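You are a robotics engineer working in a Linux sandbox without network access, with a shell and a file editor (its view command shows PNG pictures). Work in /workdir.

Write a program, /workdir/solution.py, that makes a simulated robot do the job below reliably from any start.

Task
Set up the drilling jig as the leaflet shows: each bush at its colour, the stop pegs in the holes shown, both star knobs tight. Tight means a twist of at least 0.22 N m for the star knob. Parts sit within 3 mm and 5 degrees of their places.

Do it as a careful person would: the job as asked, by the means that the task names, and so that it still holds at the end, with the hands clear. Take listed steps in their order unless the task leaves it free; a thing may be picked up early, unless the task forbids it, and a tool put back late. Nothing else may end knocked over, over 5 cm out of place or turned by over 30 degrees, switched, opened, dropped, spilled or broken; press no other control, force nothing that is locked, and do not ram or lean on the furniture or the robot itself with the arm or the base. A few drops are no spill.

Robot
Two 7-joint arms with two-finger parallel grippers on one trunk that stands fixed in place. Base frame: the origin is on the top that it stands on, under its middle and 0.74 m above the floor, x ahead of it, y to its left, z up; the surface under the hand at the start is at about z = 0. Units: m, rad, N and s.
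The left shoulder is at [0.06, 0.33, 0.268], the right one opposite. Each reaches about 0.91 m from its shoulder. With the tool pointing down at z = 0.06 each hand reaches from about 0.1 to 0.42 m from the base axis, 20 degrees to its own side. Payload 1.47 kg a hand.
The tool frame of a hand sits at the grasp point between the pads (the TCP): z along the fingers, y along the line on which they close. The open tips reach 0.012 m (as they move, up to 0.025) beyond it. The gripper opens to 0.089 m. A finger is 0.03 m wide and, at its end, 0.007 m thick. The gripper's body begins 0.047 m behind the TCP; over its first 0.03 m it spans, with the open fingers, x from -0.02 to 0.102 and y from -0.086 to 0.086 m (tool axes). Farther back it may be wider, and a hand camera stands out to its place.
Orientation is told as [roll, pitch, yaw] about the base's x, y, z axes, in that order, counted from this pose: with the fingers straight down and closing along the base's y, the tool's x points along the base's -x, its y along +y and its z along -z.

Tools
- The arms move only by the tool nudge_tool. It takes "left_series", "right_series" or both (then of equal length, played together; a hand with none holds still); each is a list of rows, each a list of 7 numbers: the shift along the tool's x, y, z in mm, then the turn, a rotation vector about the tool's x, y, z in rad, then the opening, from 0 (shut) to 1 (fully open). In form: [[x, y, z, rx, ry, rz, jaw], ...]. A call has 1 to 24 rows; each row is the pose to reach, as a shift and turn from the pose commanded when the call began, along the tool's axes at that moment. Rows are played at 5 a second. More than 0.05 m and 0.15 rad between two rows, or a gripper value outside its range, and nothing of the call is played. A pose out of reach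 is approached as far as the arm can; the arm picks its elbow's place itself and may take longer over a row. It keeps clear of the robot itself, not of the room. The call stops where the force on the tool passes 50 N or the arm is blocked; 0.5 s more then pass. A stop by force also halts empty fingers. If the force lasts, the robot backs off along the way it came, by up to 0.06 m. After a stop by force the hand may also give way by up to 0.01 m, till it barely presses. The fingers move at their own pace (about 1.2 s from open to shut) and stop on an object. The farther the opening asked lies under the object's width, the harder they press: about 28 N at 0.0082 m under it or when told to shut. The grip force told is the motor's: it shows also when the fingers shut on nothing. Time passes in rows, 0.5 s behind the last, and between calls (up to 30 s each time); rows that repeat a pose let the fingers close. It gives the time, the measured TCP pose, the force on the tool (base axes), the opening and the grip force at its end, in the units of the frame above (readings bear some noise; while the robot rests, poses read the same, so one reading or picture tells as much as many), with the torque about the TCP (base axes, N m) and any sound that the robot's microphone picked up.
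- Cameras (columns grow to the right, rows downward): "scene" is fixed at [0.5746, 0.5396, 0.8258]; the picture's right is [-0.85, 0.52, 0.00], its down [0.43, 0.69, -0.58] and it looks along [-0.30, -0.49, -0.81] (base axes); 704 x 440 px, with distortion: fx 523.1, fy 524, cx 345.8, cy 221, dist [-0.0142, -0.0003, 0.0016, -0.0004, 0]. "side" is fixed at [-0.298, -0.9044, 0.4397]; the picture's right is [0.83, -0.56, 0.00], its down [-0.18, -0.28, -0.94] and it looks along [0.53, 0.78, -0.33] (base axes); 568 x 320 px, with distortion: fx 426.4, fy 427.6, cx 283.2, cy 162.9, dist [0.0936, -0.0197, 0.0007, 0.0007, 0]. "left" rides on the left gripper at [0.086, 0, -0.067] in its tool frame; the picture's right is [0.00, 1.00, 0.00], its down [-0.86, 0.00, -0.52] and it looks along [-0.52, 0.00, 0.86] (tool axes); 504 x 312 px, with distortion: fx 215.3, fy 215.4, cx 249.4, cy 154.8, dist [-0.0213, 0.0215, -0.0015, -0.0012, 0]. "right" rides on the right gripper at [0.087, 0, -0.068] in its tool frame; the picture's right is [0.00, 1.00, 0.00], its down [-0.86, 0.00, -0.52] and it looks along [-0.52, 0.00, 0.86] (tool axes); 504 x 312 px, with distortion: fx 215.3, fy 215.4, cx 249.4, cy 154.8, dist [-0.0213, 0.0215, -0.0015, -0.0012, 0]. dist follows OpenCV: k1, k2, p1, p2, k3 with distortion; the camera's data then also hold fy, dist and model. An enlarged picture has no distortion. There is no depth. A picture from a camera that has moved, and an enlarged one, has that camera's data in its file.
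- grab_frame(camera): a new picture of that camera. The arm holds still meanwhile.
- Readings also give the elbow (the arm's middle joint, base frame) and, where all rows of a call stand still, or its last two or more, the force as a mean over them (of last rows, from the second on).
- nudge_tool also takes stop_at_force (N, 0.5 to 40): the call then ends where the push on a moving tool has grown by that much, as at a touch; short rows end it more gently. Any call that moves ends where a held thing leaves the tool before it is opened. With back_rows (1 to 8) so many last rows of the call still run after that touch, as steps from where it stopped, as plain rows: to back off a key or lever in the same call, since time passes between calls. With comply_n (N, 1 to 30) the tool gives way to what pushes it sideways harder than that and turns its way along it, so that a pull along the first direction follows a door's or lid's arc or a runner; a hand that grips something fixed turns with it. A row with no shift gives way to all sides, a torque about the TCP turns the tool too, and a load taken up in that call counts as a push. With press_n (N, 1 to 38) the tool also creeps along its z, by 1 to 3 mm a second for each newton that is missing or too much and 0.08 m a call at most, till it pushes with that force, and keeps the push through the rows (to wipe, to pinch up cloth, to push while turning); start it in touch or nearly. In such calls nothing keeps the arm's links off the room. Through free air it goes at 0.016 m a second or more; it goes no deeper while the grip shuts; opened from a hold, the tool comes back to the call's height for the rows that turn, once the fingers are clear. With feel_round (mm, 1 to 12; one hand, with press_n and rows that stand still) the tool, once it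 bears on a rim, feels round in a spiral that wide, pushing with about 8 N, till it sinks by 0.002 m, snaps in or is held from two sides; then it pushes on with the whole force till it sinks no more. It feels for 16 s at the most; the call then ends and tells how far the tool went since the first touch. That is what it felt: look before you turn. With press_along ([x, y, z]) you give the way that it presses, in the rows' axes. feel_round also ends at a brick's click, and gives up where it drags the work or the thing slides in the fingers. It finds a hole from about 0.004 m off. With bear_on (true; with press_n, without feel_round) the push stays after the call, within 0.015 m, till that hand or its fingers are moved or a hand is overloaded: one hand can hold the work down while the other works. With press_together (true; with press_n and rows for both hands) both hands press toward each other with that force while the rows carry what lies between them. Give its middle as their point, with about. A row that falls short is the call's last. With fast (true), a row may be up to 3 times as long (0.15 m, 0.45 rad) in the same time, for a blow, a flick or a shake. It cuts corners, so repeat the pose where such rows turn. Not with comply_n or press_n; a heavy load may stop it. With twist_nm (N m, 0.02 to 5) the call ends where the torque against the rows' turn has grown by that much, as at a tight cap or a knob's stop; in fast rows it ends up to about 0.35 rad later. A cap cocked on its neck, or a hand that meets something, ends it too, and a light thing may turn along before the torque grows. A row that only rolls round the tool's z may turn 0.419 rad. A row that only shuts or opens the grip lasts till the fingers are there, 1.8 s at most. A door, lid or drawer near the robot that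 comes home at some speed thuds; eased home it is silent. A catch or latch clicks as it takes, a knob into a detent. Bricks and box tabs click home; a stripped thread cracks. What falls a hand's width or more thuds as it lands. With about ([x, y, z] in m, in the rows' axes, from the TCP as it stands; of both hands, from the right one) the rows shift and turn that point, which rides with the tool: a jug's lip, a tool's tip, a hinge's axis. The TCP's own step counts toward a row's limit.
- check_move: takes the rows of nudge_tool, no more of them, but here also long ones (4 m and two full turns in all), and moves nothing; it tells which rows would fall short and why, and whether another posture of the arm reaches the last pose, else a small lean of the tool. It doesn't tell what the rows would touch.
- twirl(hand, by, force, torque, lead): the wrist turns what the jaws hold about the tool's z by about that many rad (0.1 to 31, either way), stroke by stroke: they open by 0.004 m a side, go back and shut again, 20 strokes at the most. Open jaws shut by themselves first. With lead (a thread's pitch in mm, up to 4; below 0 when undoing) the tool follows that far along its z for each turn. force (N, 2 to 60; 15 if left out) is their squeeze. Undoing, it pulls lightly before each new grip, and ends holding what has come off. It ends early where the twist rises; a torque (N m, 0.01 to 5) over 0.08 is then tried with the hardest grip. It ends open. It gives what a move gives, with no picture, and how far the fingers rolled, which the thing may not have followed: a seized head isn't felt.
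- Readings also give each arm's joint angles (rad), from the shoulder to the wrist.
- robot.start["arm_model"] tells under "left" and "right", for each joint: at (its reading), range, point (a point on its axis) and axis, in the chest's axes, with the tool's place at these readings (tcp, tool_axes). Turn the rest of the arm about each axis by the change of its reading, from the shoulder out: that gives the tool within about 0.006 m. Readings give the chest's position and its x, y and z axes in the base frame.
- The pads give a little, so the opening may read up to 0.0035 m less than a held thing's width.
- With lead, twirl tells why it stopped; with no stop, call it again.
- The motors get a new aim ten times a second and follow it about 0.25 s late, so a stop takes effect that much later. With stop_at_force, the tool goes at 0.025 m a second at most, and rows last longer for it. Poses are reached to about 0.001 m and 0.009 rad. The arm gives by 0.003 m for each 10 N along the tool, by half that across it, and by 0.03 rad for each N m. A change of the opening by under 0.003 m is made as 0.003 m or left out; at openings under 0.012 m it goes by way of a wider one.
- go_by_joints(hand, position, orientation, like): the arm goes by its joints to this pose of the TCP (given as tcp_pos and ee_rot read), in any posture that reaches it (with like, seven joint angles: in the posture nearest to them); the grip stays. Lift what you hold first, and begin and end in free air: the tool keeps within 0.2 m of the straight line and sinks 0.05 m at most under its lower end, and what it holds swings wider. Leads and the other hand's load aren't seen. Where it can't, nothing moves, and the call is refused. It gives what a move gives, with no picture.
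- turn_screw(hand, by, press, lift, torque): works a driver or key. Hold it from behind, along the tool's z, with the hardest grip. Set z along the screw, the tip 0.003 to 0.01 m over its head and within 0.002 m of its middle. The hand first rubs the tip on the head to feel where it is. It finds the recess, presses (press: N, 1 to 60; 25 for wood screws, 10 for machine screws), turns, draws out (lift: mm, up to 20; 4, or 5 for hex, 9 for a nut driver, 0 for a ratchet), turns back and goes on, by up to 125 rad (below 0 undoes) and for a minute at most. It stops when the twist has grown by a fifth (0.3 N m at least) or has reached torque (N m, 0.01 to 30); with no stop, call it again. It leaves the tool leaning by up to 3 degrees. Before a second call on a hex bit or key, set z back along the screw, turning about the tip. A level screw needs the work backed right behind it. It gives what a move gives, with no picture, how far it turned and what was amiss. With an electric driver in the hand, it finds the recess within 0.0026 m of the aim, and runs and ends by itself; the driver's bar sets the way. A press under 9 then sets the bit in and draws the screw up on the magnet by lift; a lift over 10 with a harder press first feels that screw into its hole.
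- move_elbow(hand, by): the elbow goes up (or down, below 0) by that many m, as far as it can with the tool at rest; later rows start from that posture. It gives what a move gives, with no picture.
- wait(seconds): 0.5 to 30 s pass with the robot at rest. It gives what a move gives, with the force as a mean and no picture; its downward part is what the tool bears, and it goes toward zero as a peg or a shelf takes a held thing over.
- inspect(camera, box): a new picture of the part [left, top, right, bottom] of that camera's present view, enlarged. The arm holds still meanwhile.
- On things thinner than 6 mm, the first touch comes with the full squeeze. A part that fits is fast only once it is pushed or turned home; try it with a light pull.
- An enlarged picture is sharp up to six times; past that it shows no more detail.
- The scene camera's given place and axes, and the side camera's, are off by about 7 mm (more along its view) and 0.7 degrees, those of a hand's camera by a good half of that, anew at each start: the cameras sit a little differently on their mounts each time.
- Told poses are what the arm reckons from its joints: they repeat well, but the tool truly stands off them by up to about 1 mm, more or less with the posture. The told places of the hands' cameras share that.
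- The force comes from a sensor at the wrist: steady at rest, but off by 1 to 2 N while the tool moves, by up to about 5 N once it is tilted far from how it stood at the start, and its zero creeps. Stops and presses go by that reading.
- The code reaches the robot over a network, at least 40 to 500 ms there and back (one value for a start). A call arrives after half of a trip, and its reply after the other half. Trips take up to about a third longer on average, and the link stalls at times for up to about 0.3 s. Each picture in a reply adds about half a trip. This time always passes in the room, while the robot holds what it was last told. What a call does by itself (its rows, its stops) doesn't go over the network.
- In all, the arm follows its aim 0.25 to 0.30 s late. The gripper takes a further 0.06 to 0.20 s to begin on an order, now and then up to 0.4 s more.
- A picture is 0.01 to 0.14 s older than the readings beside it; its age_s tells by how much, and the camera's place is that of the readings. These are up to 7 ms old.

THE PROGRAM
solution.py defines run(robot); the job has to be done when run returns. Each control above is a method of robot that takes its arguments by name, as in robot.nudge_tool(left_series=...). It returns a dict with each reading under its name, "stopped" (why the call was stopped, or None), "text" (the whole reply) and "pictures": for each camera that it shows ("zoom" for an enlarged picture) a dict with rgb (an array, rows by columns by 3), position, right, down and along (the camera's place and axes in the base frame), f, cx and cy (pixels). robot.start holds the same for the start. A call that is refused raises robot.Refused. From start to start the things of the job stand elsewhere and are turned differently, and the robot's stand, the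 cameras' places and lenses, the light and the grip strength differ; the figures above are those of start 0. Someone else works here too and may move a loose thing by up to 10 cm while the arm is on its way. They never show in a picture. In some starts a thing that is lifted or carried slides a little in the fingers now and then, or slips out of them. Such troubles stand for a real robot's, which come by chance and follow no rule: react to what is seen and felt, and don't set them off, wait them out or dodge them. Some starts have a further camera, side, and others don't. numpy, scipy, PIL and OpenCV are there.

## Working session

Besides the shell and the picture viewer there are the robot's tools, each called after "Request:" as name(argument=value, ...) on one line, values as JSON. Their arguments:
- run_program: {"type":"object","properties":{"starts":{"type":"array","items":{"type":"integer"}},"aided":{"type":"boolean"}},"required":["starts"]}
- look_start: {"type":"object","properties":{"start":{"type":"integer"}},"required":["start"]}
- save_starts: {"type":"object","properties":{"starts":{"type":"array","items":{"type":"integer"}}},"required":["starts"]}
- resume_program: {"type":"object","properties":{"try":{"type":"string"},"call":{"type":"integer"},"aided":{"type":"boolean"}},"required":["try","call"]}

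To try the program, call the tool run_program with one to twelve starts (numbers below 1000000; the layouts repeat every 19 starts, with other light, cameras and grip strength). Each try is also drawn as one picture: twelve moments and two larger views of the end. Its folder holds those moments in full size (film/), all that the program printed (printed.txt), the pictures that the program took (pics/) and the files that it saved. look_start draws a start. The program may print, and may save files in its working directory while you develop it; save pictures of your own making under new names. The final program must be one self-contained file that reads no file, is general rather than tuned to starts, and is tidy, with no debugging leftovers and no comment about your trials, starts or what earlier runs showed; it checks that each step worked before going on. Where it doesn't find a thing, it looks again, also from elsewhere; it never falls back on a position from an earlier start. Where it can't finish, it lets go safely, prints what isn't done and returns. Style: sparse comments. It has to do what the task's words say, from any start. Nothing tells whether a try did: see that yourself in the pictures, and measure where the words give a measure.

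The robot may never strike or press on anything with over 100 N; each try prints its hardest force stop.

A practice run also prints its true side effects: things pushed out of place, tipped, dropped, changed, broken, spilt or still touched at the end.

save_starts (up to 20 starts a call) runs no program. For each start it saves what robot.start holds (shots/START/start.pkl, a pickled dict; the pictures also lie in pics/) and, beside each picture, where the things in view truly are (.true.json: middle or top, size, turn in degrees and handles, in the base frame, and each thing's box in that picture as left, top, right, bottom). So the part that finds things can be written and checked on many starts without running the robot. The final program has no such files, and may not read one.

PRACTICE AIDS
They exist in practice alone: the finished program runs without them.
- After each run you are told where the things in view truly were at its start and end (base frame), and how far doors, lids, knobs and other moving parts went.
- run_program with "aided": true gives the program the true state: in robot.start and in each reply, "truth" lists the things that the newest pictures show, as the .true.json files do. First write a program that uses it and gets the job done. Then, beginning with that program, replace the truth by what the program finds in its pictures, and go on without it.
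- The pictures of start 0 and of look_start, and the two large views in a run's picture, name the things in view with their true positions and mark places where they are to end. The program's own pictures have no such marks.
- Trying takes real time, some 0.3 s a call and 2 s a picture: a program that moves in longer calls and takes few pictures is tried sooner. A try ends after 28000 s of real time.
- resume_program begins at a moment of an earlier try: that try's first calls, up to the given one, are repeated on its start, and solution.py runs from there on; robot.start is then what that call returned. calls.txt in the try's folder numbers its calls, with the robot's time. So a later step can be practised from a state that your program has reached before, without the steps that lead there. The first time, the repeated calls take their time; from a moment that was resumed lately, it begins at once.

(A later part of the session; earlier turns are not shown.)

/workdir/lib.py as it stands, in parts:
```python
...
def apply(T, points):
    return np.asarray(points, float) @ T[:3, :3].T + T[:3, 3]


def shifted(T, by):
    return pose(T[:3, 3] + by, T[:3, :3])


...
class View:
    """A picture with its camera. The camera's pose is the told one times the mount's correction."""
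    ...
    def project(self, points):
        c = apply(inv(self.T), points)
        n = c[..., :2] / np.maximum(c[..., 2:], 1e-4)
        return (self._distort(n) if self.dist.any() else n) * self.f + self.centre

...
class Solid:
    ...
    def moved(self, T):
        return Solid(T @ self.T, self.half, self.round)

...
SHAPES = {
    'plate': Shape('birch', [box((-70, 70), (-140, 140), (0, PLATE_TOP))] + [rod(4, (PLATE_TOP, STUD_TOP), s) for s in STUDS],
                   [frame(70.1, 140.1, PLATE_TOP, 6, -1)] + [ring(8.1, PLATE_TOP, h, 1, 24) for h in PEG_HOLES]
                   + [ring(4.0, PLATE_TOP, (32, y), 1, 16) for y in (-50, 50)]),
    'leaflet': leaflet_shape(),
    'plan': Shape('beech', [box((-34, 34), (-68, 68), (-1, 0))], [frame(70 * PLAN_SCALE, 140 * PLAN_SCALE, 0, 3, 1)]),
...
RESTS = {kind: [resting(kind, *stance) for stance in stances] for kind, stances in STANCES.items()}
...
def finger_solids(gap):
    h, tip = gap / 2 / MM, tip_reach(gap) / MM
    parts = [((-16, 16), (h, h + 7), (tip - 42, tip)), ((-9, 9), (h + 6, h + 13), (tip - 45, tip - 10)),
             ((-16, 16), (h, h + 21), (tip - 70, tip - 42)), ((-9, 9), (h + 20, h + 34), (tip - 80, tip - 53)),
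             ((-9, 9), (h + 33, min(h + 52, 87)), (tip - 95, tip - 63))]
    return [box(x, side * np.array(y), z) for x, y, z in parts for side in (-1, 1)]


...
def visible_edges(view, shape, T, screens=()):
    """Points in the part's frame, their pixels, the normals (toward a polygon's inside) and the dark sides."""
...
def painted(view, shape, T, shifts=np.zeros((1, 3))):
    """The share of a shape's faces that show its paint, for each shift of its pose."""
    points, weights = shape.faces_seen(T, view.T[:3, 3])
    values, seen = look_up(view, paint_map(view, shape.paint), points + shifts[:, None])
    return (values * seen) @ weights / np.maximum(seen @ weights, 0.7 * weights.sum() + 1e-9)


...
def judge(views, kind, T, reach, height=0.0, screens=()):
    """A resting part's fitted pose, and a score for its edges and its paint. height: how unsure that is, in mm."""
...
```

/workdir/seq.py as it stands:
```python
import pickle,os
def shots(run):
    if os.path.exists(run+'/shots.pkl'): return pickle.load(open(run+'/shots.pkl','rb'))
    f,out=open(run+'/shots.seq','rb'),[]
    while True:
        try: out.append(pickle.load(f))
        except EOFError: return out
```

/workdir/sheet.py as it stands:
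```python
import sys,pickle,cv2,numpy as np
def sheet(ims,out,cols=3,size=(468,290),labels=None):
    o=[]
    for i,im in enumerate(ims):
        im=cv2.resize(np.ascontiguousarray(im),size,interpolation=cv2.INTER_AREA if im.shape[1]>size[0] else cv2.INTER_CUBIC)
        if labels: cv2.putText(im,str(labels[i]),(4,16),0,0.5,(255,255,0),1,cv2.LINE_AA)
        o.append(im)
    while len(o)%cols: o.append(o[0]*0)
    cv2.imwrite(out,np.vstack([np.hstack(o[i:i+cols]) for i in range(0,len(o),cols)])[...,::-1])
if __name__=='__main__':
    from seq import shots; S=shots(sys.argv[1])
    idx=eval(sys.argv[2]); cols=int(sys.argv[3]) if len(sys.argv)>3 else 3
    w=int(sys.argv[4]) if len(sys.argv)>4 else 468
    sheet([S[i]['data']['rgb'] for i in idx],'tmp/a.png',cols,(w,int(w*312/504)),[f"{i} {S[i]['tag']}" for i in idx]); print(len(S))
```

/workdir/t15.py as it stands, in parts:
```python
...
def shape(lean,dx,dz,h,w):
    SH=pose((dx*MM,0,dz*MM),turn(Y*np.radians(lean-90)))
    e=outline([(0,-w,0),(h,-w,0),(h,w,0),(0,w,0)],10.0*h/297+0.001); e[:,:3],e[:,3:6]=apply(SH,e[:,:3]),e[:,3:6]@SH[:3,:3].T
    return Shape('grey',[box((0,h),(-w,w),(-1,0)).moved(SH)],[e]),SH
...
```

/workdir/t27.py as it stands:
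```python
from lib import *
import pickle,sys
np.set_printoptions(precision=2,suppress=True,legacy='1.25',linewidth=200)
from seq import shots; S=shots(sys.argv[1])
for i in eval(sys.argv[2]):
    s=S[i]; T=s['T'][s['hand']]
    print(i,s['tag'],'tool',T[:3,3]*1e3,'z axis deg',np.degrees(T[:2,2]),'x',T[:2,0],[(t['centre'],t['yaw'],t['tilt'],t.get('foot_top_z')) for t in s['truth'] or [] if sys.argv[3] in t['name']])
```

```bash
cd /workdir && python3 sheet.py runs/021_start141 "[109,112,113,114,115,116,117,118,119]" 3 500; python3 t27.py runs/021_start141 "[113,114]" blue;  awk '/STEP blue/{c++} c==1' runs/021_start141/log.txt | sed -n 18,50p | cut -c1-220
```

```text
175
113 settle.find_in_seat tool [308.24  52.31 161.4 ] z axis deg [ 0.09 -0.4 ] x [0.25 0.97] [([0.314, 0.047, 0.069], -62.0, 10, [0.054, 0.084])]
114 settle.find_in_seat tool [315.67  44.41 193.6 ] z axis deg [ 0.06 -0.19] x [ 0.67 -0.75] [([0.314, 0.047, 0.069], -62.0, 10, [0.054, 0.084])]
held blue 0.65 [-0.28   0.024  0.18 ] [ 0.035  0.715 -0.   ] across 0.08 along 0.32
   #637 r picture 112 advance.bring zoom 1.9
base 0.76 [-0.842  0.9   -0.034] 0.03
   #638 r nudge_tool 1.4s t=1264.6 1  p [315.3  45.4 143. ] F [ 0.3 -0.9  0.1] gap 21.6 
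   #639 r nudge_tool 2.8s t=1266.8 4 {'stop_at_force': 4} p [315.   44.8 105.9] F [ 0.4 -0.8 -0.2] gap 21.6 
   #640 r nudge_tool 1.3s t=1268.0 2  p [315.2  45.  106.4] F [ 0.3 -0.8 -0.2] gap 21.6 
   #641 r nudge_tool 3.9s t=1269.7 4 {'stop_at_force': 3} p [315.2  45.5 100.6] F [ 0.4 -0.7  0.5] gap 21.6 stopped in row 4 (right hand): touch [line]
   #642 r nudge_tool 4.4s t=1270.9 2  p [315.2  45.4 100.6] F [ 0.3 -0.5  0.2] gap 21.6 
   #643 r nudge_tool 4.5s t=1272.1 2  p [315.3  45.4 100.6] F [-0.4 -1.5  2.8] gap 21.6 
   #644 r nudge_tool 4.3s t=1273.2 2  p [315.3  45.5 100.6] F [-0.8 -2.4  4.9] gap 21.6 
   #645 r nudge_tool 4.8s t=1274.4 2  p [315.2  45.4 100.6] F [ 0.  -2.1  6. ] gap 21.6 
>> probe blue [ 0.112  0.172 11.527] depth 2.0 tool x [0.26  0.966]
   #646 r nudge_tool 4.6s t=1275.6 2  p [315.3  45.6 100.2] F [-0.1 -2.4  7.3] gap 21.6 
   #647 r nudge_tool 4.6s t=1276.8 2  p [315.3  45.5 100.2] F [-1.2 -1.6  7.8] gap 21.6 
   #648 r nudge_tool 4.8s t=1278.0 2  p [315.2  45.4 100.2] F [-0.1 -1.3  9. ] gap 21.6 
   #649 r nudge_tool 5.4s t=1279.1 2  p [315.2  45.4 100.2] F [-0.6 -2.1 11.1] gap 21.6 
   #650 r nudge_tool 5.4s t=1280.3 2  p [315.2  45.4 100.2] F [-1.5 -3.2 13.1] gap 21.6 
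   #651 r nudge_tool 5.2s t=1281.5 2  p [315.1  45.3 100.1] F [-0.6 -2.8 14.1] gap 21.6 
   #652 r nudge_tool 4.7s t=1282.7 2  p [315.3  45.5 100.1] F [ 0.9 -0.1  0.5] gap 21.6 
>> in blue [ 0.212  0.272 11.027] 11.0 x err 0.32 y err 0.13
   #653 r nudge_tool 80.8s t=1300.0 4 {'press_n': 8, 'feel_round': 3} p [314.9  48.2  95.5] F [  6.7 -11.   11. ] gap 21.2 the right tool went since the first touch: [-0.0003, 0.0026, -0.0045]
   #654 r nudge_tool 5.5s t=1301.2 2  p [314.9  48.3  95.5] F [  6.6 -10.9  10.9] gap 21.2 
>> in blue [-0.188  3.072  6.427] 6.4 x err 2.92 y err -0.98
   #655 r nudge_tool 6.2s t=1303.0 2  p [314.9  48.2  95.4] F [ 0.4 -0.5  0.2] gap 29.5 
   #656 r nudge_tool 3.7s t=1305.0 3 {'stop_at_force': 6} p [308.3  52.7 121.1] F [ 0.4 -0.6  0.3] gap 29.5 
   #657 r nudge_tool 0.7s t=1306.0 1  p [308.5  52.7 161.4] F [ 0.6 -0.7 -0.1] gap 29.5 
   #658 r nudge_tool 1.2s t=1307.5 2  p [308.6  52.6 161.4] F [ 0.5 -0.8  0.1] gap 52.4 
   #659 r picture 113 settle.find_in_seat zoom 2.3
base 0.82 [-0.964  0.003  0.025] -0.01
>> seen blue 0.24 0.33 [0.004 0.02  9.289] 0.1 -0.0
   #660 r go_by_joints 2.0s t=1310.6 0  p [ 200.3 -330.1  560.6] F [ 0.5 -0.8  0.1] gap 52.4 q [-0.   -0.7   0.    1.57  0.    2.27  0.  ] 
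   #661 l go_by_joints 2.0s t=1313.1 0  p [315.5  44.1 193.6] F [ 0.7 -0.2  1.3] gap 50.0 q [ 0.82 -0.25  0.02  2.4   0.    0.99 -0.  ] 
   #662 l picture 114 settle.find_in_seat zoom 2.2
```

View /workdir/tmp/a.png

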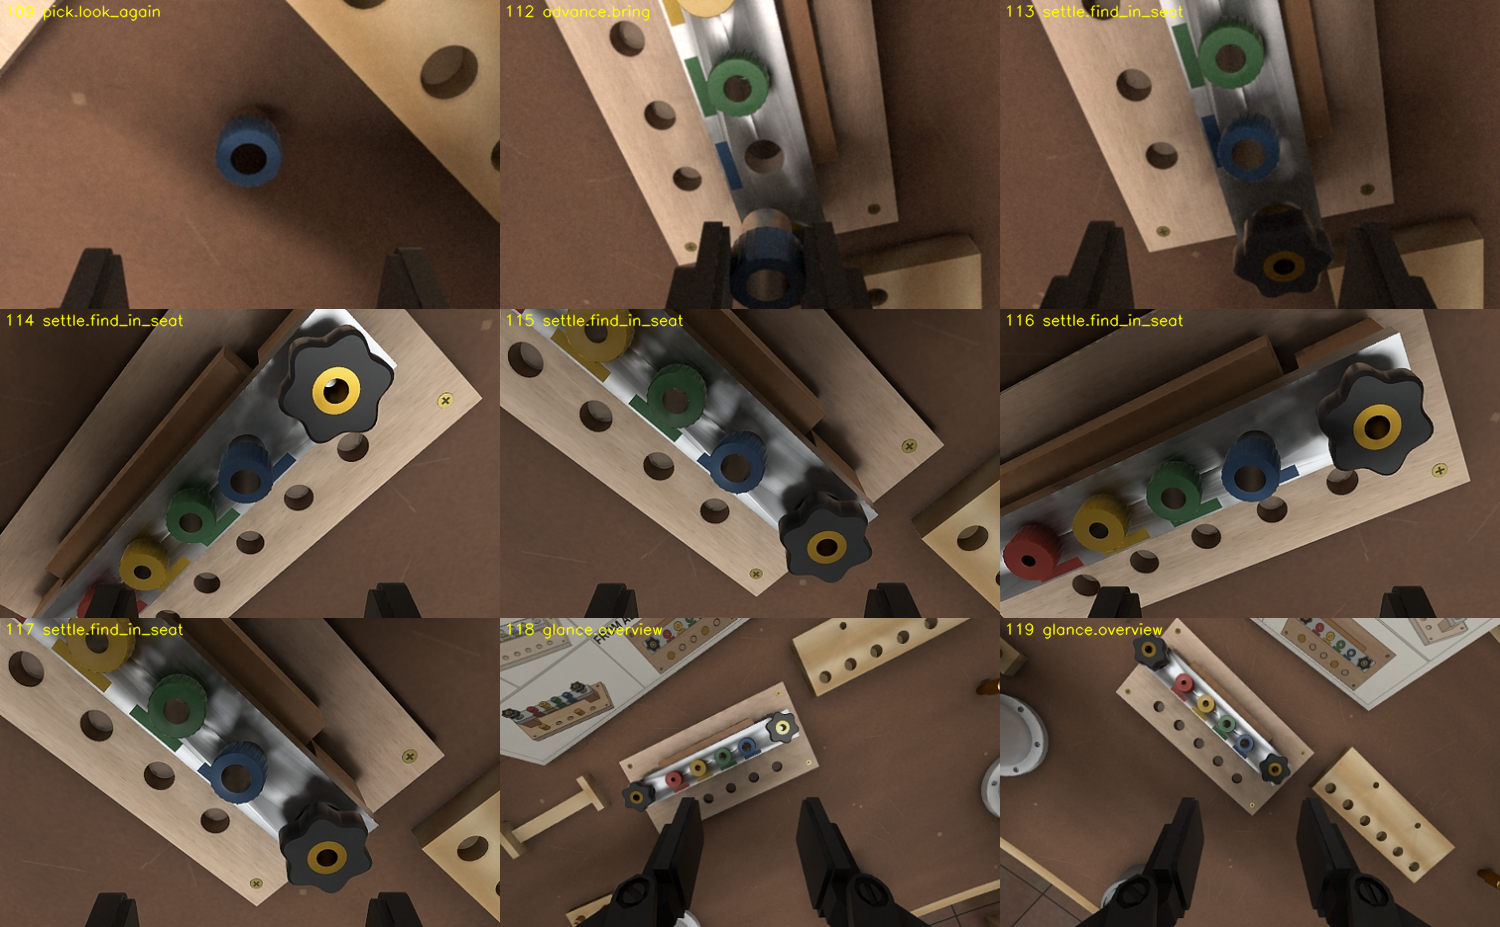

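```bash
cd /workdir && awk '/STEP knob/{c++} c>=2' runs/021_start147/log.txt | grep -v "tried\|glance\|go_by" | cut -c1-250 | head -60; echo; grep -B8 -A6 "TROUBLE no grip" runs/021_start139/log.txt | cut -c1-250; grep -B8 -A6 "TROUBLE no grip" runs/021_start143/log.txt | cut -c1-250
```

```text
STEP knob (10, 100, 64.5) 1
   #367 l nudge_tool 1.2s t=561.8 4  p [ 182.6 -205.7  339.3] F [ 0.2 -0.1 -0.1] gap 0.0 
candidates knob [(0.39, [131.0, -197.0, 16.0]), (0.29, [137.0, -221.0, 16.0]), (0.25, [11.0, -53.0, 16.0])]
   #372 r picture 88 pursue.examine zoom 2.6
   #374 r nudge_tool 1.1s t=572.2 3  p [ 156.  -195.3  136.9] F [0.6 0.4 0.8] gap 47.9 
   #375 r picture 89 pursue.examine zoom 2.5
   #377 r picture 90 confirmed.examine zoom 2.5
   #379 r picture 91 pursue.examine zoom 4.5
candidates knob [(0.44, [131.0, -215.0, 18.0])]
   #383 r picture 93 pursue.examine zoom 3.3
   #385 r nudge_tool 1.2s t=591.7 4  p [ 156.7 -202.5  128.3] F [0.3 0.2 0.5] gap 47.9 
   #386 r picture 94 confirmed.examine zoom 3.0
candidates knob [(0.46, [143.0, -221.0, 18.0]), (0.41, [140.0, -194.0, 16.0]), (0.36, [548.0, -163.0, 18.0]), (0.32, [8.0, 52.0, 16.0]), (0.32, [554.0, 266.0, 18.0])]
   #406 r picture 103 pursue.examine zoom 2.5
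   #408 r picture 104 confirmed.examine zoom 2.5
   #410 r picture 105 pursue.examine zoom 3.0
   #412 r picture 106 pursue.examine zoom 3.4
   #415 l nudge_tool 1.4s t=641.1 5  p [-19.4  91.7 130.3] F [-0.4 -0.3  0.2] gap 0.0 
   #416 l picture 107 pursue.examine zoom 2.4
   #418 l nudge_tool 1.6s t=644.0 5  p [-19.4  91.4 340.3] F [-0.4 -0.1 -0.4] gap 0.0 
   #420 l nudge_tool 1.4s t=649.0 5  p [530.5 258.5 140.3] F [ 0.1 -0.2  0.6] gap 0.0 
   #421 l picture 108 pursue.examine zoom 2.9
   #424 r picture 109 pursue.examine zoom 4.6
candidates knob [(0.57, [-19.0, -326.0, 18.0]), (0.55, [149.0, -206.0, 16.0]), (0.42, [35.0, -86.0, 16.0]), (0.38, [-16.0, 337.0, 18.0]), (0.37, [704.0, 632.0, 18.0])]
   #444 r nudge_tool 1.5s t=689.5 2  p [ 122.2 -467.6  340.7] F [ 0.7  0.3 -1.2] gap 47.9 
   #446 r nudge_tool 1.1s t=694.2 3  p [ -59.3 -416.7  224.2] F [ 0.3  0.3 -1.3] gap 47.9 
   #447 r picture 118 pursue.examine zoom 3.9
   #450 r picture 119 pursue.examine zoom 2.6
   #452 r picture 120 pursue.examine zoom 3.0
   #455 l picture 121 pursue.examine zoom 3.8
   #458 r picture 122 pursue.examine zoom 2.5
   #460 r picture 123 confirmed.examine zoom 3.0
candidates knob [(0.52, [146.0, -209.0, 18.0]), (0.51, [-19.0, -326.0, 18.0]), (0.46, [698.0, 623.0, 18.0]), (0.44, [137.0, -227.0, 16.0]), (0.42, [-19.0, 319.0, 16.0])]
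   #480 r nudge_tool 1.0s t=756.5 2  p [ 212.8 -332.8  340.1] F [0.5 0.9 1.5] gap 47.9 
   #482 r nudge_tool 1.5s t=761.2 5  p [ 147.1 -208.3  142. ] F [0.2 0.5 0. ] gap 47.9 
   #483 r picture 132 pursue.examine zoom 3.0
   #485 r picture 133 pursue.examine zoom 4.1
   #487 r picture 134 pursue.examine zoom 2.7
   #490 l picture 135 pursue.examine zoom 3.8
   #492 l nudge_tool 1.3s t=779.1 3  p [-31.6 448.3 224.5] F [-0.1  0.1  0.3] gap 0.0 
   #493 l picture 136 pursue.examine zoom 4.2
plans knob 40 0.24 r g0.00 lean0.00 gap49 r0.245 tw0.2 | 0.25 r g0.00 lean0.00 gap49 r0.245 tw-0.8 | 0.45 l g0.00 lean0.00 gap49 r0.670 tw0.5
   #496 r nudge_tool 0.9s t=787.6 2  p [ 303.  -293.6  103.5] F [ 0.3  0.5 -0.2] gap 47.9 
   #498 r nudge_tool 1.6s t=789.8 2  p [ 302.8 -293.6  103.2] F [ 0.3  0.4 -0.1] gap 69.4 
   #499 r picture 137 pick.look_again zoom 2.7
again knob 0.79 [-0.424 -0.029  0.   ] 0.5
   #500 r nudge_tool 2.7s t=793.8 8 {'stop_at_force': 5} p [ 302.6 -293.6   33.6] F [0.3 0.5 0.1] gap 49.3 
   #501 r nudge_tool 1.5s t=795.3 2  p [ 302.4 -293.6   33.4] F [0.  0.4 0.3] gap 34.3 
   #502 r picture 138 pick.note_hold zoom 4.1
hold knob 0.74 0.75 [-0.761 -0.257 -0.006] [-0.073  0.453  0.026]
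   #503 r nudge_tool 2.1s t=797.3 3 {'stop_at_force': 35} p [ 302.8 -293.8   55.6] F [ 0.2  0.3 -0.3] gap 34.3 
   #504 r nudge_tool 1.6s t=798.5 2  p [ 303.1 -293.4   95.8] F [ 0.2  0.5 -0.5] gap 34.3 
   #506 r nudge_tool 1.8s t=799.9 2  p [ 303.8 -292.9  150.5] F [0.5 0.4 0. ] gap 34.3 
   #509 r picture 139 bring.has_slid zoom 3.0
held knob 0.82 [-0.115 -0.037  0.117] [ 0.013 -0.203 -0.061] across 0.04 along 0.16
   #510 r picture 140 advance.bring zoom 1.7
base 0.98 [ 0.231 -0.461  0.03 ] -0.02
   #511 r nudge_tool 2.6s t=805.7 1  p [365.6 150.4 146.8] F [ 0.4  0.4 -0.3] gap 34.3 
   #512 r nudge_tool 3.1s t=807.9 4 {'stop_at_force': 4} p [365.4 150.5 109. ] F [ 0.2  0.4 -0.3] gap 34.3 
   #513 r nudge_tool 1.7s t=809.0 2  p [365.4 150.6 109.4] F [ 0.2  0.4 -0.3] gap 34.3 

   #318 l nudge_tool 1.8s t=481.0 3 {'stop_at_force': 6} p [368.   47.8 117.3] F [ 0.   0.  -0.4] gap 31.6 
   #319 l nudge_tool 0.5s t=481.9 1  p [366.8  48.1 156.8] F [ 0.1  0.1 -0.1] gap 31.6 
   #320 l nudge_tool 1.0s t=483.3 2  p [367.   48.3 156.9] F [-0.2  0.2  0. ] gap 54.4 
   #321 l picture 76 settle.find_in_seat zoom 3.0
base 0.89 [ 0.031 -0.146  0.062] -0.02
>> seen washer 0.4 0.93 [0.011 0.018 1.258] 0.2 0.0
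STEP knob (10, 100, 64.5) 0
plans knob 0 
TROUBLE no grip on the star knob can be reached
   #322 l wait 0.9s t=485.1 0 {'seconds': 0.7} p [367.   48.3 156.9] F [-0.3  0.1 -0.1] gap 54.4 
   #323 l nudge_tool 0.7s t=486.2 2  p [367.   48.3 156.9] F [-0.2  0.2  0. ] gap 54.4 
   #324 l nudge_tool 2.3s t=489.9 8 {'stop_at_force': 25} p [367.2  48.3 231.9] F [-0.4  0.  -0.2] gap 54.4 
   #325 r wait 0.8s t=491.2 0 {'seconds': 0.7} p [ 199.8 -329.9  560.3] F [ 0.1 -0.1  0.2] gap 48.0 
STEP knob (10, 100, 64.5) 1
   #326 l go_by_joints 1.5s t=493.6 0  p [511.9 327.  263. ] F [-0.3  0.2 -0.6] gap 54.4 q [ 0.01 -0.35 -0.    2.43  0.    0.66 -0.  ] 
   #309 l nudge_tool 1.1s t=456.9 3 {'stop_at_force': 6} p [371.8  44.8 118.7] F [ 0.7  0.5 -0.5] gap 30.8 
   #310 l nudge_tool 0.7s t=457.7 1  p [375.9  40.4 157.7] F [ 0.4  0.4 -0.5] gap 30.8 
   #311 l nudge_tool 0.8s t=459.1 2  p [376.2  40.3 158. ] F [ 0.5  0.4 -0.3] gap 53.6 
   #312 l picture 77 settle.find_in_seat zoom 2.7
base 0.9 [-0.029 -0.437 -0.098] 0.02
>> seen washer 0.92 0.91 [ 0.018  0.028 -0.275] 0.7 0.0
STEP knob (10, 100, 64.5) 0
plans knob 0 
TROUBLE no grip on the star knob can be reached
   #313 l wait 1.0s t=460.8 0 {'seconds': 0.7} p [376.2  40.3 158. ] F [ 0.6  0.5 -0.4] gap 53.6 
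   #314 l nudge_tool 0.6s t=461.8 2  p [376.2  40.3 158. ] F [ 0.6  0.4 -0.4] gap 53.6 
   #315 l nudge_tool 2.7s t=465.4 8 {'stop_at_force': 25} p [376.4  40.1 233.3] F [ 0.7  0.6 -0.5] gap 53.9 
   #316 r wait 0.9s t=466.7 0 {'seconds': 0.7} p [ 200.1 -329.5  559.4] F [ 0.4 -0.3  0.6] gap 88.9 
STEP knob (10, 100, 64.5) 1
   #317 l go_by_joints 1.9s t=469.3 0  p [549.5 428.  267.9] F [ 0.4  0.6 -0.4] gap 53.9 q [-0.18 -0.07 -0.02  2.06  0.    0.95  0.  ] 
```

```bash
cd /workdir && grep -h "FOUND knob\|CMP BAD" runs/021_start*/log.txt runs/020_start*/log.txt | cut -c1-120 | sort | uniq | head -60; grep -n "CMP BAD" runs/021_start*/log.txt | cut -c1-140; awk '/STEP knob/{c++} c==1' runs/021_start147/log.txt | head; grep "tried knob" runs/021_start147/log.txt | sed -n 13,40p
```

```text
CMP BAD fence 0.88 [-1.865  1.966  3.257] 0 6
CMP BAD knob 0.69 [293.023 463.602   3.655] 0 94
CMP BAD knob 0.83 [416.708 344.048   3.48 ] 0 93
FOUND knob 0.69 [540.396 428.078  16.247] tilt 94 yaw -177
FOUND knob 0.7 [145.513  67.399  19.   ] tilt 0 yaw 47
FOUND knob 0.73 [ 302.772 -294.054   19.   ] tilt 0 yaw 21
FOUND knob 0.78 [152.812 -62.498  19.   ] tilt 0 yaw 29
FOUND knob 0.81 [ 169.001 -108.212   19.   ] tilt 0 yaw 10
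FOUND knob 0.81 [ 277.875 -175.369   19.   ] tilt 0 yaw -4
FOUND knob 0.81 [139.652 -23.539  19.   ] tilt 0 yaw 13
FOUND knob 0.81 [572.962 260.902  16.639] tilt 99 yaw -165
FOUND knob 0.83 [ 116.784 -403.397   19.   ] tilt 0 yaw 29
FOUND knob 0.83 [ 139.927 -232.098   19.   ] tilt 0 yaw 20
FOUND knob 0.83 [556.399 327.534  16.173] tilt 93 yaw -173
FOUND knob 0.84 [ 222.191 -307.33    19.   ] tilt 0 yaw 12
FOUND knob 0.85 [ 103.747 -115.999   19.   ] tilt 0 yaw 49
FOUND knob 0.85 [ 272.908 -436.456   19.   ] tilt 0 yaw -7
FOUND knob 0.85 [79.314 57.937 19.   ] tilt 0 yaw 39
FOUND knob 0.86 [ 103.065 -228.745   19.   ] tilt 0 yaw 15
FOUND knob 0.86 [ 157.13  -244.636   19.   ] tilt 0 yaw 0
FOUND knob 0.86 [ 204.005 -115.39    19.   ] tilt 0 yaw 40
FOUND knob 0.87 [ 151.537 -216.648   19.   ] tilt 0 yaw 32
FOUND knob 0.87 [ 199.117 -155.249   19.   ] tilt 0 yaw 36
FOUND knob 0.87 [203.609 -20.425  19.   ] tilt 0 yaw 61
FOUND knob 0.88 [ 157.596 -243.865   19.   ] tilt 0 yaw 0
FOUND knob 0.88 [173.577   5.442  19.   ] tilt 0 yaw -13
FOUND knob 0.89 [ 192.846 -235.495   19.   ] tilt 0 yaw -3
FOUND knob 0.89 [ 217.85  -122.244   19.   ] tilt 0 yaw 34
FOUND knob 0.89 [247.294 -42.22   19.   ] tilt 0 yaw 44
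FOUND knob 0.9 [ 173.675 -161.576   19.   ] tilt 0 yaw -15
FOUND knob 0.9 [ 183.664 -206.226   19.   ] tilt 0 yaw 38
FOUND knob 0.9 [ 218.214 -121.688   19.   ] tilt 0 yaw 34
FOUND knob 0.9 [ 295.903 -154.811   19.   ] tilt 0 yaw 41
FOUND knob 0.9 [225.153 -97.019  19.   ] tilt 0 yaw 23
runs/021_start139/log.txt:250:CMP BAD knob 0.83 [416.708 344.048   3.48 ] 0 93
runs/021_start143/log.txt:245:CMP BAD knob 0.69 [293.023 463.602   3.655] 0 94
STEP knob (10, 100, 64.5) 0
plans knob 112 0.31 l g0.00 lean0.00 gap49 r0.550 tw2.0 | 0.71 l g0.40 lean0.00 gap49 r0.550 tw2.0 | 1.98 r g0.30 lean0.15 gap49 r0.177 tw-0.1
   #350 l go_by_joints 3.9s t=539.5 0  p [ 183.7 -207.1  150. ] F [ 0.1 -0.1  0.2] gap 54.1 q [ 1.33  0.34  0.01  1.83 -0.01  0.97  2.  ] 
   #351 l nudge_tool 0.8s t=540.6 2  p [ 183.4 -206.1  103. ] F [-0.3 -0.4  0.7] gap 54.1 
   #353 l nudge_tool 0.9s t=542.3 2  p [ 183.3 -206.1  102.9] F [-0.1 -0.3  0.3] gap 68.7 
   #354 l picture 85 pick.look_again zoom 2.4
again knob 0.84 [-0.64  0.1   0.  ] 0.2
   #355 l nudge_tool 2.4s t=546.3 8 {'stop_at_force': 5} p [ 182.9 -206.1   33.4] F [-0.1 -0.2  0.3] gap 49.0 
   #356 l nudge_tool 1.7s t=548.0 2  p [ 182.9 -206.1   33.4] F [ 0.  -0.2  0.6] gap 34.3 
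   #357 l picture 86 pick.note_hold zoom 3.8
      tried knob 0.58 0.53 [ 180.904 -211.42    18.245] 51
      tried knob 0.49 0.57 [ 183.616 -206.252    6.   ] 180
      tried knob 0.47 0.59 [ 183.651 -206.251   19.   ] 0
      tried knob 0.52 0.44 [ 132.683 -209.691    6.   ] 180
      tried knob 0.48 0.4 [ 132.728 -209.683    6.   ] 180
      tried knob 0.42 0.3 [ 132.734 -209.7     19.   ] 0
      tried knob 0.41 0.26 [ 132.745 -209.672   19.   ] 0
      tried knob 0.55 0.48 [ 132.954 -209.48     6.   ] 180
      tried knob 0.44 0.35 [ 132.632 -209.697    6.   ] 180
      tried knob 0.42 0.35 [ 140.781 -202.175   17.905] 53
      tried knob 0.4 0.32 [ 139.022 -203.466   19.   ] 0
      tried knob 0.51 0.49 [ 132.989 -209.607    6.   ] 180
      tried knob 0.43 0.41 [ 133.053 -209.7      6.   ] 180
      tried knob 0.41 0.39 [ 132.04  -193.564   16.062] 91
      tried knob 0.4 0.31 [ 123.543 -203.794   17.805] 53
      tried knob 0.37 0.35 [ 126.579 -200.572   19.   ] 0
      tried knob 0.36 0.27 [ 127.586 -203.874   18.323] 50
      tried knob 0.58 0.21 [-10.985 -41.442  15.961] 91
      tried knob 0.44 0.69 [ -9.873 -43.468  16.052] 92
      tried knob 0.63 0.51 [ 132.94  -209.655    6.   ] 180
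      tried knob 0.61 0.44 [ 130.516 -209.471   19.   ] 0
      tried knob 0.52 0.34 [ 132.974 -209.641   19.   ] 0
      tried knob 0.5 0.39 [ 132.982 -209.648    6.   ] 180
      tried knob 0.48 0.44 [ 127.306 -219.138   16.149] 93
      tried knob 0.45 0.33 [ 137.474 -210.464   18.251] 51
      tried knob 0.6 0.48 [ 132.534 -209.417    6.   ] 180
      tried knob 0.57 0.43 [ 130.098 -210.124   19.   ] 0
      tried knob 0.49 0.31 [ 132.565 -209.434   19.   ] 0
```

```bash
cd /workdir && grep -B12 "FOUND knob 0.83 \[556" runs/021_start139/log.txt | grep picture; grep -B12 "FOUND knob 0.69" runs/021_start143/log.txt | grep picture; cat > t28.py <<'E'
from lib import *
import sys
from seq import shots
from sheet import sheet
ims=[];lab=[]
cache={}
for a in sys.argv[2:]:
    r,i=a.split(':'); S=cache.setdefault(r,shots('runs/'+r)) if r not in cache else cache[r]
    for j in i.split(','): ims.append(S[int(j)]['data']['rgb']); lab.append(f'{r[-3:]} {j}')
c=int(sys.argv[1]); w=1500//c
sheet(ims,'tmp/a.png',c,(w,int(w*312/504)),lab)
E
python3 t28.py 3 021_start147:88,89,90,94,103,132,107; python3 t27.py runs/021_start147 "[88,89]" knob
```

```text
   #92 l picture 38 pursue.examine zoom 2.9
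   #101 l picture 41 pursue.examine zoom 2.9
88 pursue.examine tool [ 131.47 -196.7   140.65] z axis deg [-0.09  0.06] x [0.47 0.88] [([0.132, -0.21, 0.013], 84.0, 180, [0.0, 0.025]), ([0.302, -0.294, 0.013], 141.0, 0, [0.0, 0.025])]
89 pursue.examine tool [ 155.7  -195.36  136.87] z axis deg [ -8.12 -11.44] x [0.56 0.79] [([0.132, -0.21, 0.013], 84.0, 180, [0.0, 0.025]), ([0.302, -0.294, 0.013], 141.0, 0, [0.0, 0.025])]
```

View /workdir/tmp/a.png

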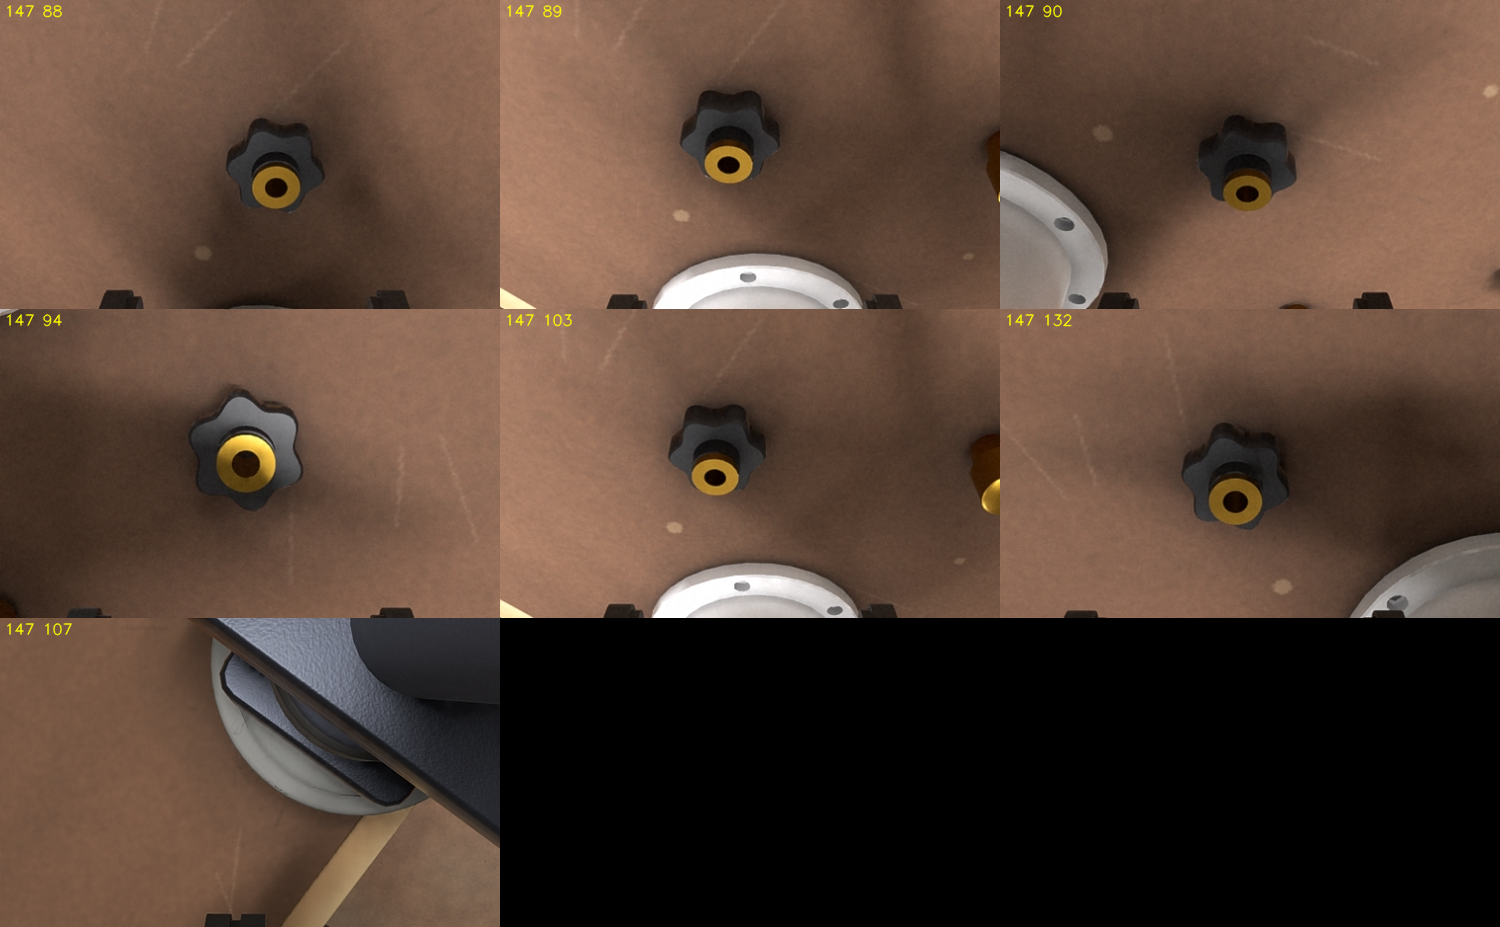

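```bash
cd /workdir && cat > dv.py <<'E'
from lib import *
import lib,sys
from seq import shots
from sheet import sheet
np.set_printoptions(precision=2,suppress=True,legacy='1.25',linewidth=200)
lib.log=lambda *a:None
_C={}
def view_of(run,i):
    if run not in _C: _C.clear(); _C[run]=shots('runs/'+run)
    s=_C[run][i]; v=View(s['data'],s['mount'],s['hue']); v.tool=s['T'][s['hand']]; v.screens=[x.moved(v.tool) for x in finger_solids(s['gap'][s['hand']])]; v.truth=s['truth']; v.hand=s['hand']; v.tag=s['tag']; return v
def overlay(v,shape,T,k=3,screens=(),pad=25):
    p,px,n,d=visible_edges(v,shape,T,screens)
    c=v.project(apply(T,shape.hull)); lo=np.maximum(c.min(0)-pad,0).astype(int); hi=np.minimum(c.max(0)+pad,[v.width,v.height]).astype(int)
    im=cv2.resize(np.ascontiguousarray(v.rgb[lo[1]:hi[1],lo[0]:hi[0]]),None,fx=k,fy=k,interpolation=cv2.INTER_CUBIC)
    im=np.clip(255*(im/255.)**0.6,0,255).astype(np.uint8)
    for q in px: cv2.circle(im,tuple(((q-lo+0.5)*k).astype(int).tolist()),1,(0,255,255),-1)
    return im
E
cat > t29.py <<'E'
from dv import *
ims=[]
for i in (88,89,90,94,103,132):
    v=view_of('021_start147',i)
    best=max((judge([v],'knob',shifted(r,[0.1327,-0.2096,0]),0.002) for r in RESTS['knob'][1]),key=lambda f:f[1])
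    print(i,best[1],painted(v,SHAPES['knob'],best[0]),best[0][:3,3]*1e3); ims.append(overlay(v,SHAPES['knob'],best[0],4))
for r,i in (('021_start139',38),('021_start143',41)): ims.append(view_of(r,i).rgb)
sheet(ims,'tmp/a.png',4,(380,380))
E
python3 t29.py; cat src/12_solids.py | sed -n 55,122p
```

```text
88 0.45696761718980117 [0.63] [ 132.83 -209.62   25.  ]
89 0.4359443759607689 [0.72] [ 132.84 -209.62   25.  ]
90 0.4818868259942865 [0.65] [ 133.06 -209.75   25.  ]
94 0.4803181514518005 [0.79] [ 132.54 -209.43   25.  ]
103 0.4980825655435971 [0.71] [ 133.01 -209.26   25.  ]
132 0.4368456252888783 [0.64] [ 132.63 -209.65   25.  ]
        return apply(self.T, points * self.half), normals @ self.T[:3, :3].T


def box(x, y, z):
    """A box from its three ranges in mm."""
    r = np.array([x, y, z], float) * MM
    return Solid(pose(r.mean(1)), np.abs(r[:, 1] - r[:, 0]) / 2)


def rod(radius, z, at=(0, 0)):
    """An upright cylinder, in mm."""
    return Solid(pose(np.array([*at, (z[0] + z[1]) / 2]) * MM), np.array([radius, radius, (z[1] - z[0]) / 2]) * MM, True)


def outline(corners, step, dark=0, closed=True):
    """Edge samples (point, tangent, dark) along a polygon in mm; dark is 1 where its inside is the darker side."""
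    c = np.array(corners, float) * MM
    rows = []
    for a, b in zip(c, np.roll(c, -1, 0) if closed else c[1:]):
        n = max(1, round(np.linalg.norm(b - a) / (step * MM)))
        rows += [[*(a + (b - a) * (i + 0.5) / n), *unit(b - a), dark] for i in range(n)]
    return np.array(rows)


def ring(radius, z, at=(0, 0), dark=0, n=36):
    a = (np.arange(n) + 0.5) * 2 * np.pi / n
    c, s = np.cos(a), np.sin(a)
    return np.column_stack([(at[0] + radius * c) * MM, (at[1] + radius * s) * MM, np.full(n, z * MM),
                            -s, c, np.zeros(n), np.full(n, dark)])


def frame(half_x, half_y, z, step, dark=0):
    return outline([(-half_x, -half_y, z), (half_x, -half_y, z), (half_x, half_y, z), (-half_x, half_y, z)], step, dark)


def posts(half_x, half_y, z, step):
    return np.vstack([outline([(i * half_x, j * half_y, z[0]), (i * half_x, j * half_y, z[1])], step, closed=False)
                      for i in (-1, 1) for j in (-1, 1)])


class Shape:
    """A part's solids and edges in its own frame. Barrels are rods whose outlines show; the coat bears the paint."""

    def __init__(self, paint, solids, edges, barrels=(), coat=None):
        self.paint, self.solids, self.edges, self.barrels = paint, solids, np.vstack(edges), barrels
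        self.faces, self.middle = (coat or solids[0]).faces(), solids[0].T[:3, 3]
        self.hull = np.vstack([s.surface(0.005 if s.round else 1) for s in solids])
        self.radius = np.linalg.norm(self.hull - self.middle, axis=1).max()

    def faces_seen(self, T, eye):
        """Painted points in sight, and weights that favour the well lit ones."""
        points, normals = apply(T, self.faces[0]), self.faces[1] @ T[:3, :3].T
        weights = (unit(eye - points) * normals).sum(1) * (0.15 + np.maximum(normals[:, 2], 0))
        return points[weights > 0.01], weights[weights > 0.01]

    def seen_from(self, eye):
        rows = [self.edges]
        for b in self.barrels:
            to_eye, r = (eye - b.T[:3, 3])[:2], b.half[0]
            if np.linalg.norm(to_eye) > 3 * r:
                swing = np.arccos(r / np.linalg.norm(to_eye))
                for a in np.arctan2(to_eye[1], to_eye[0]) + np.array([-swing, swing]):
                    rows.append([[*(b.T[:3, 3] + [r * np.cos(a), r * np.sin(a), z]), 0, 0, 1, 0]
                                 for z in np.linspace(-0.8, 0.8, 7) * b.half[2]])
        rows = np.vstack(rows)
        for s in self.solids:
            rows = rows[~s.hides(eye, rows[:, :3], -0.15 * MM)]
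        return rows
```

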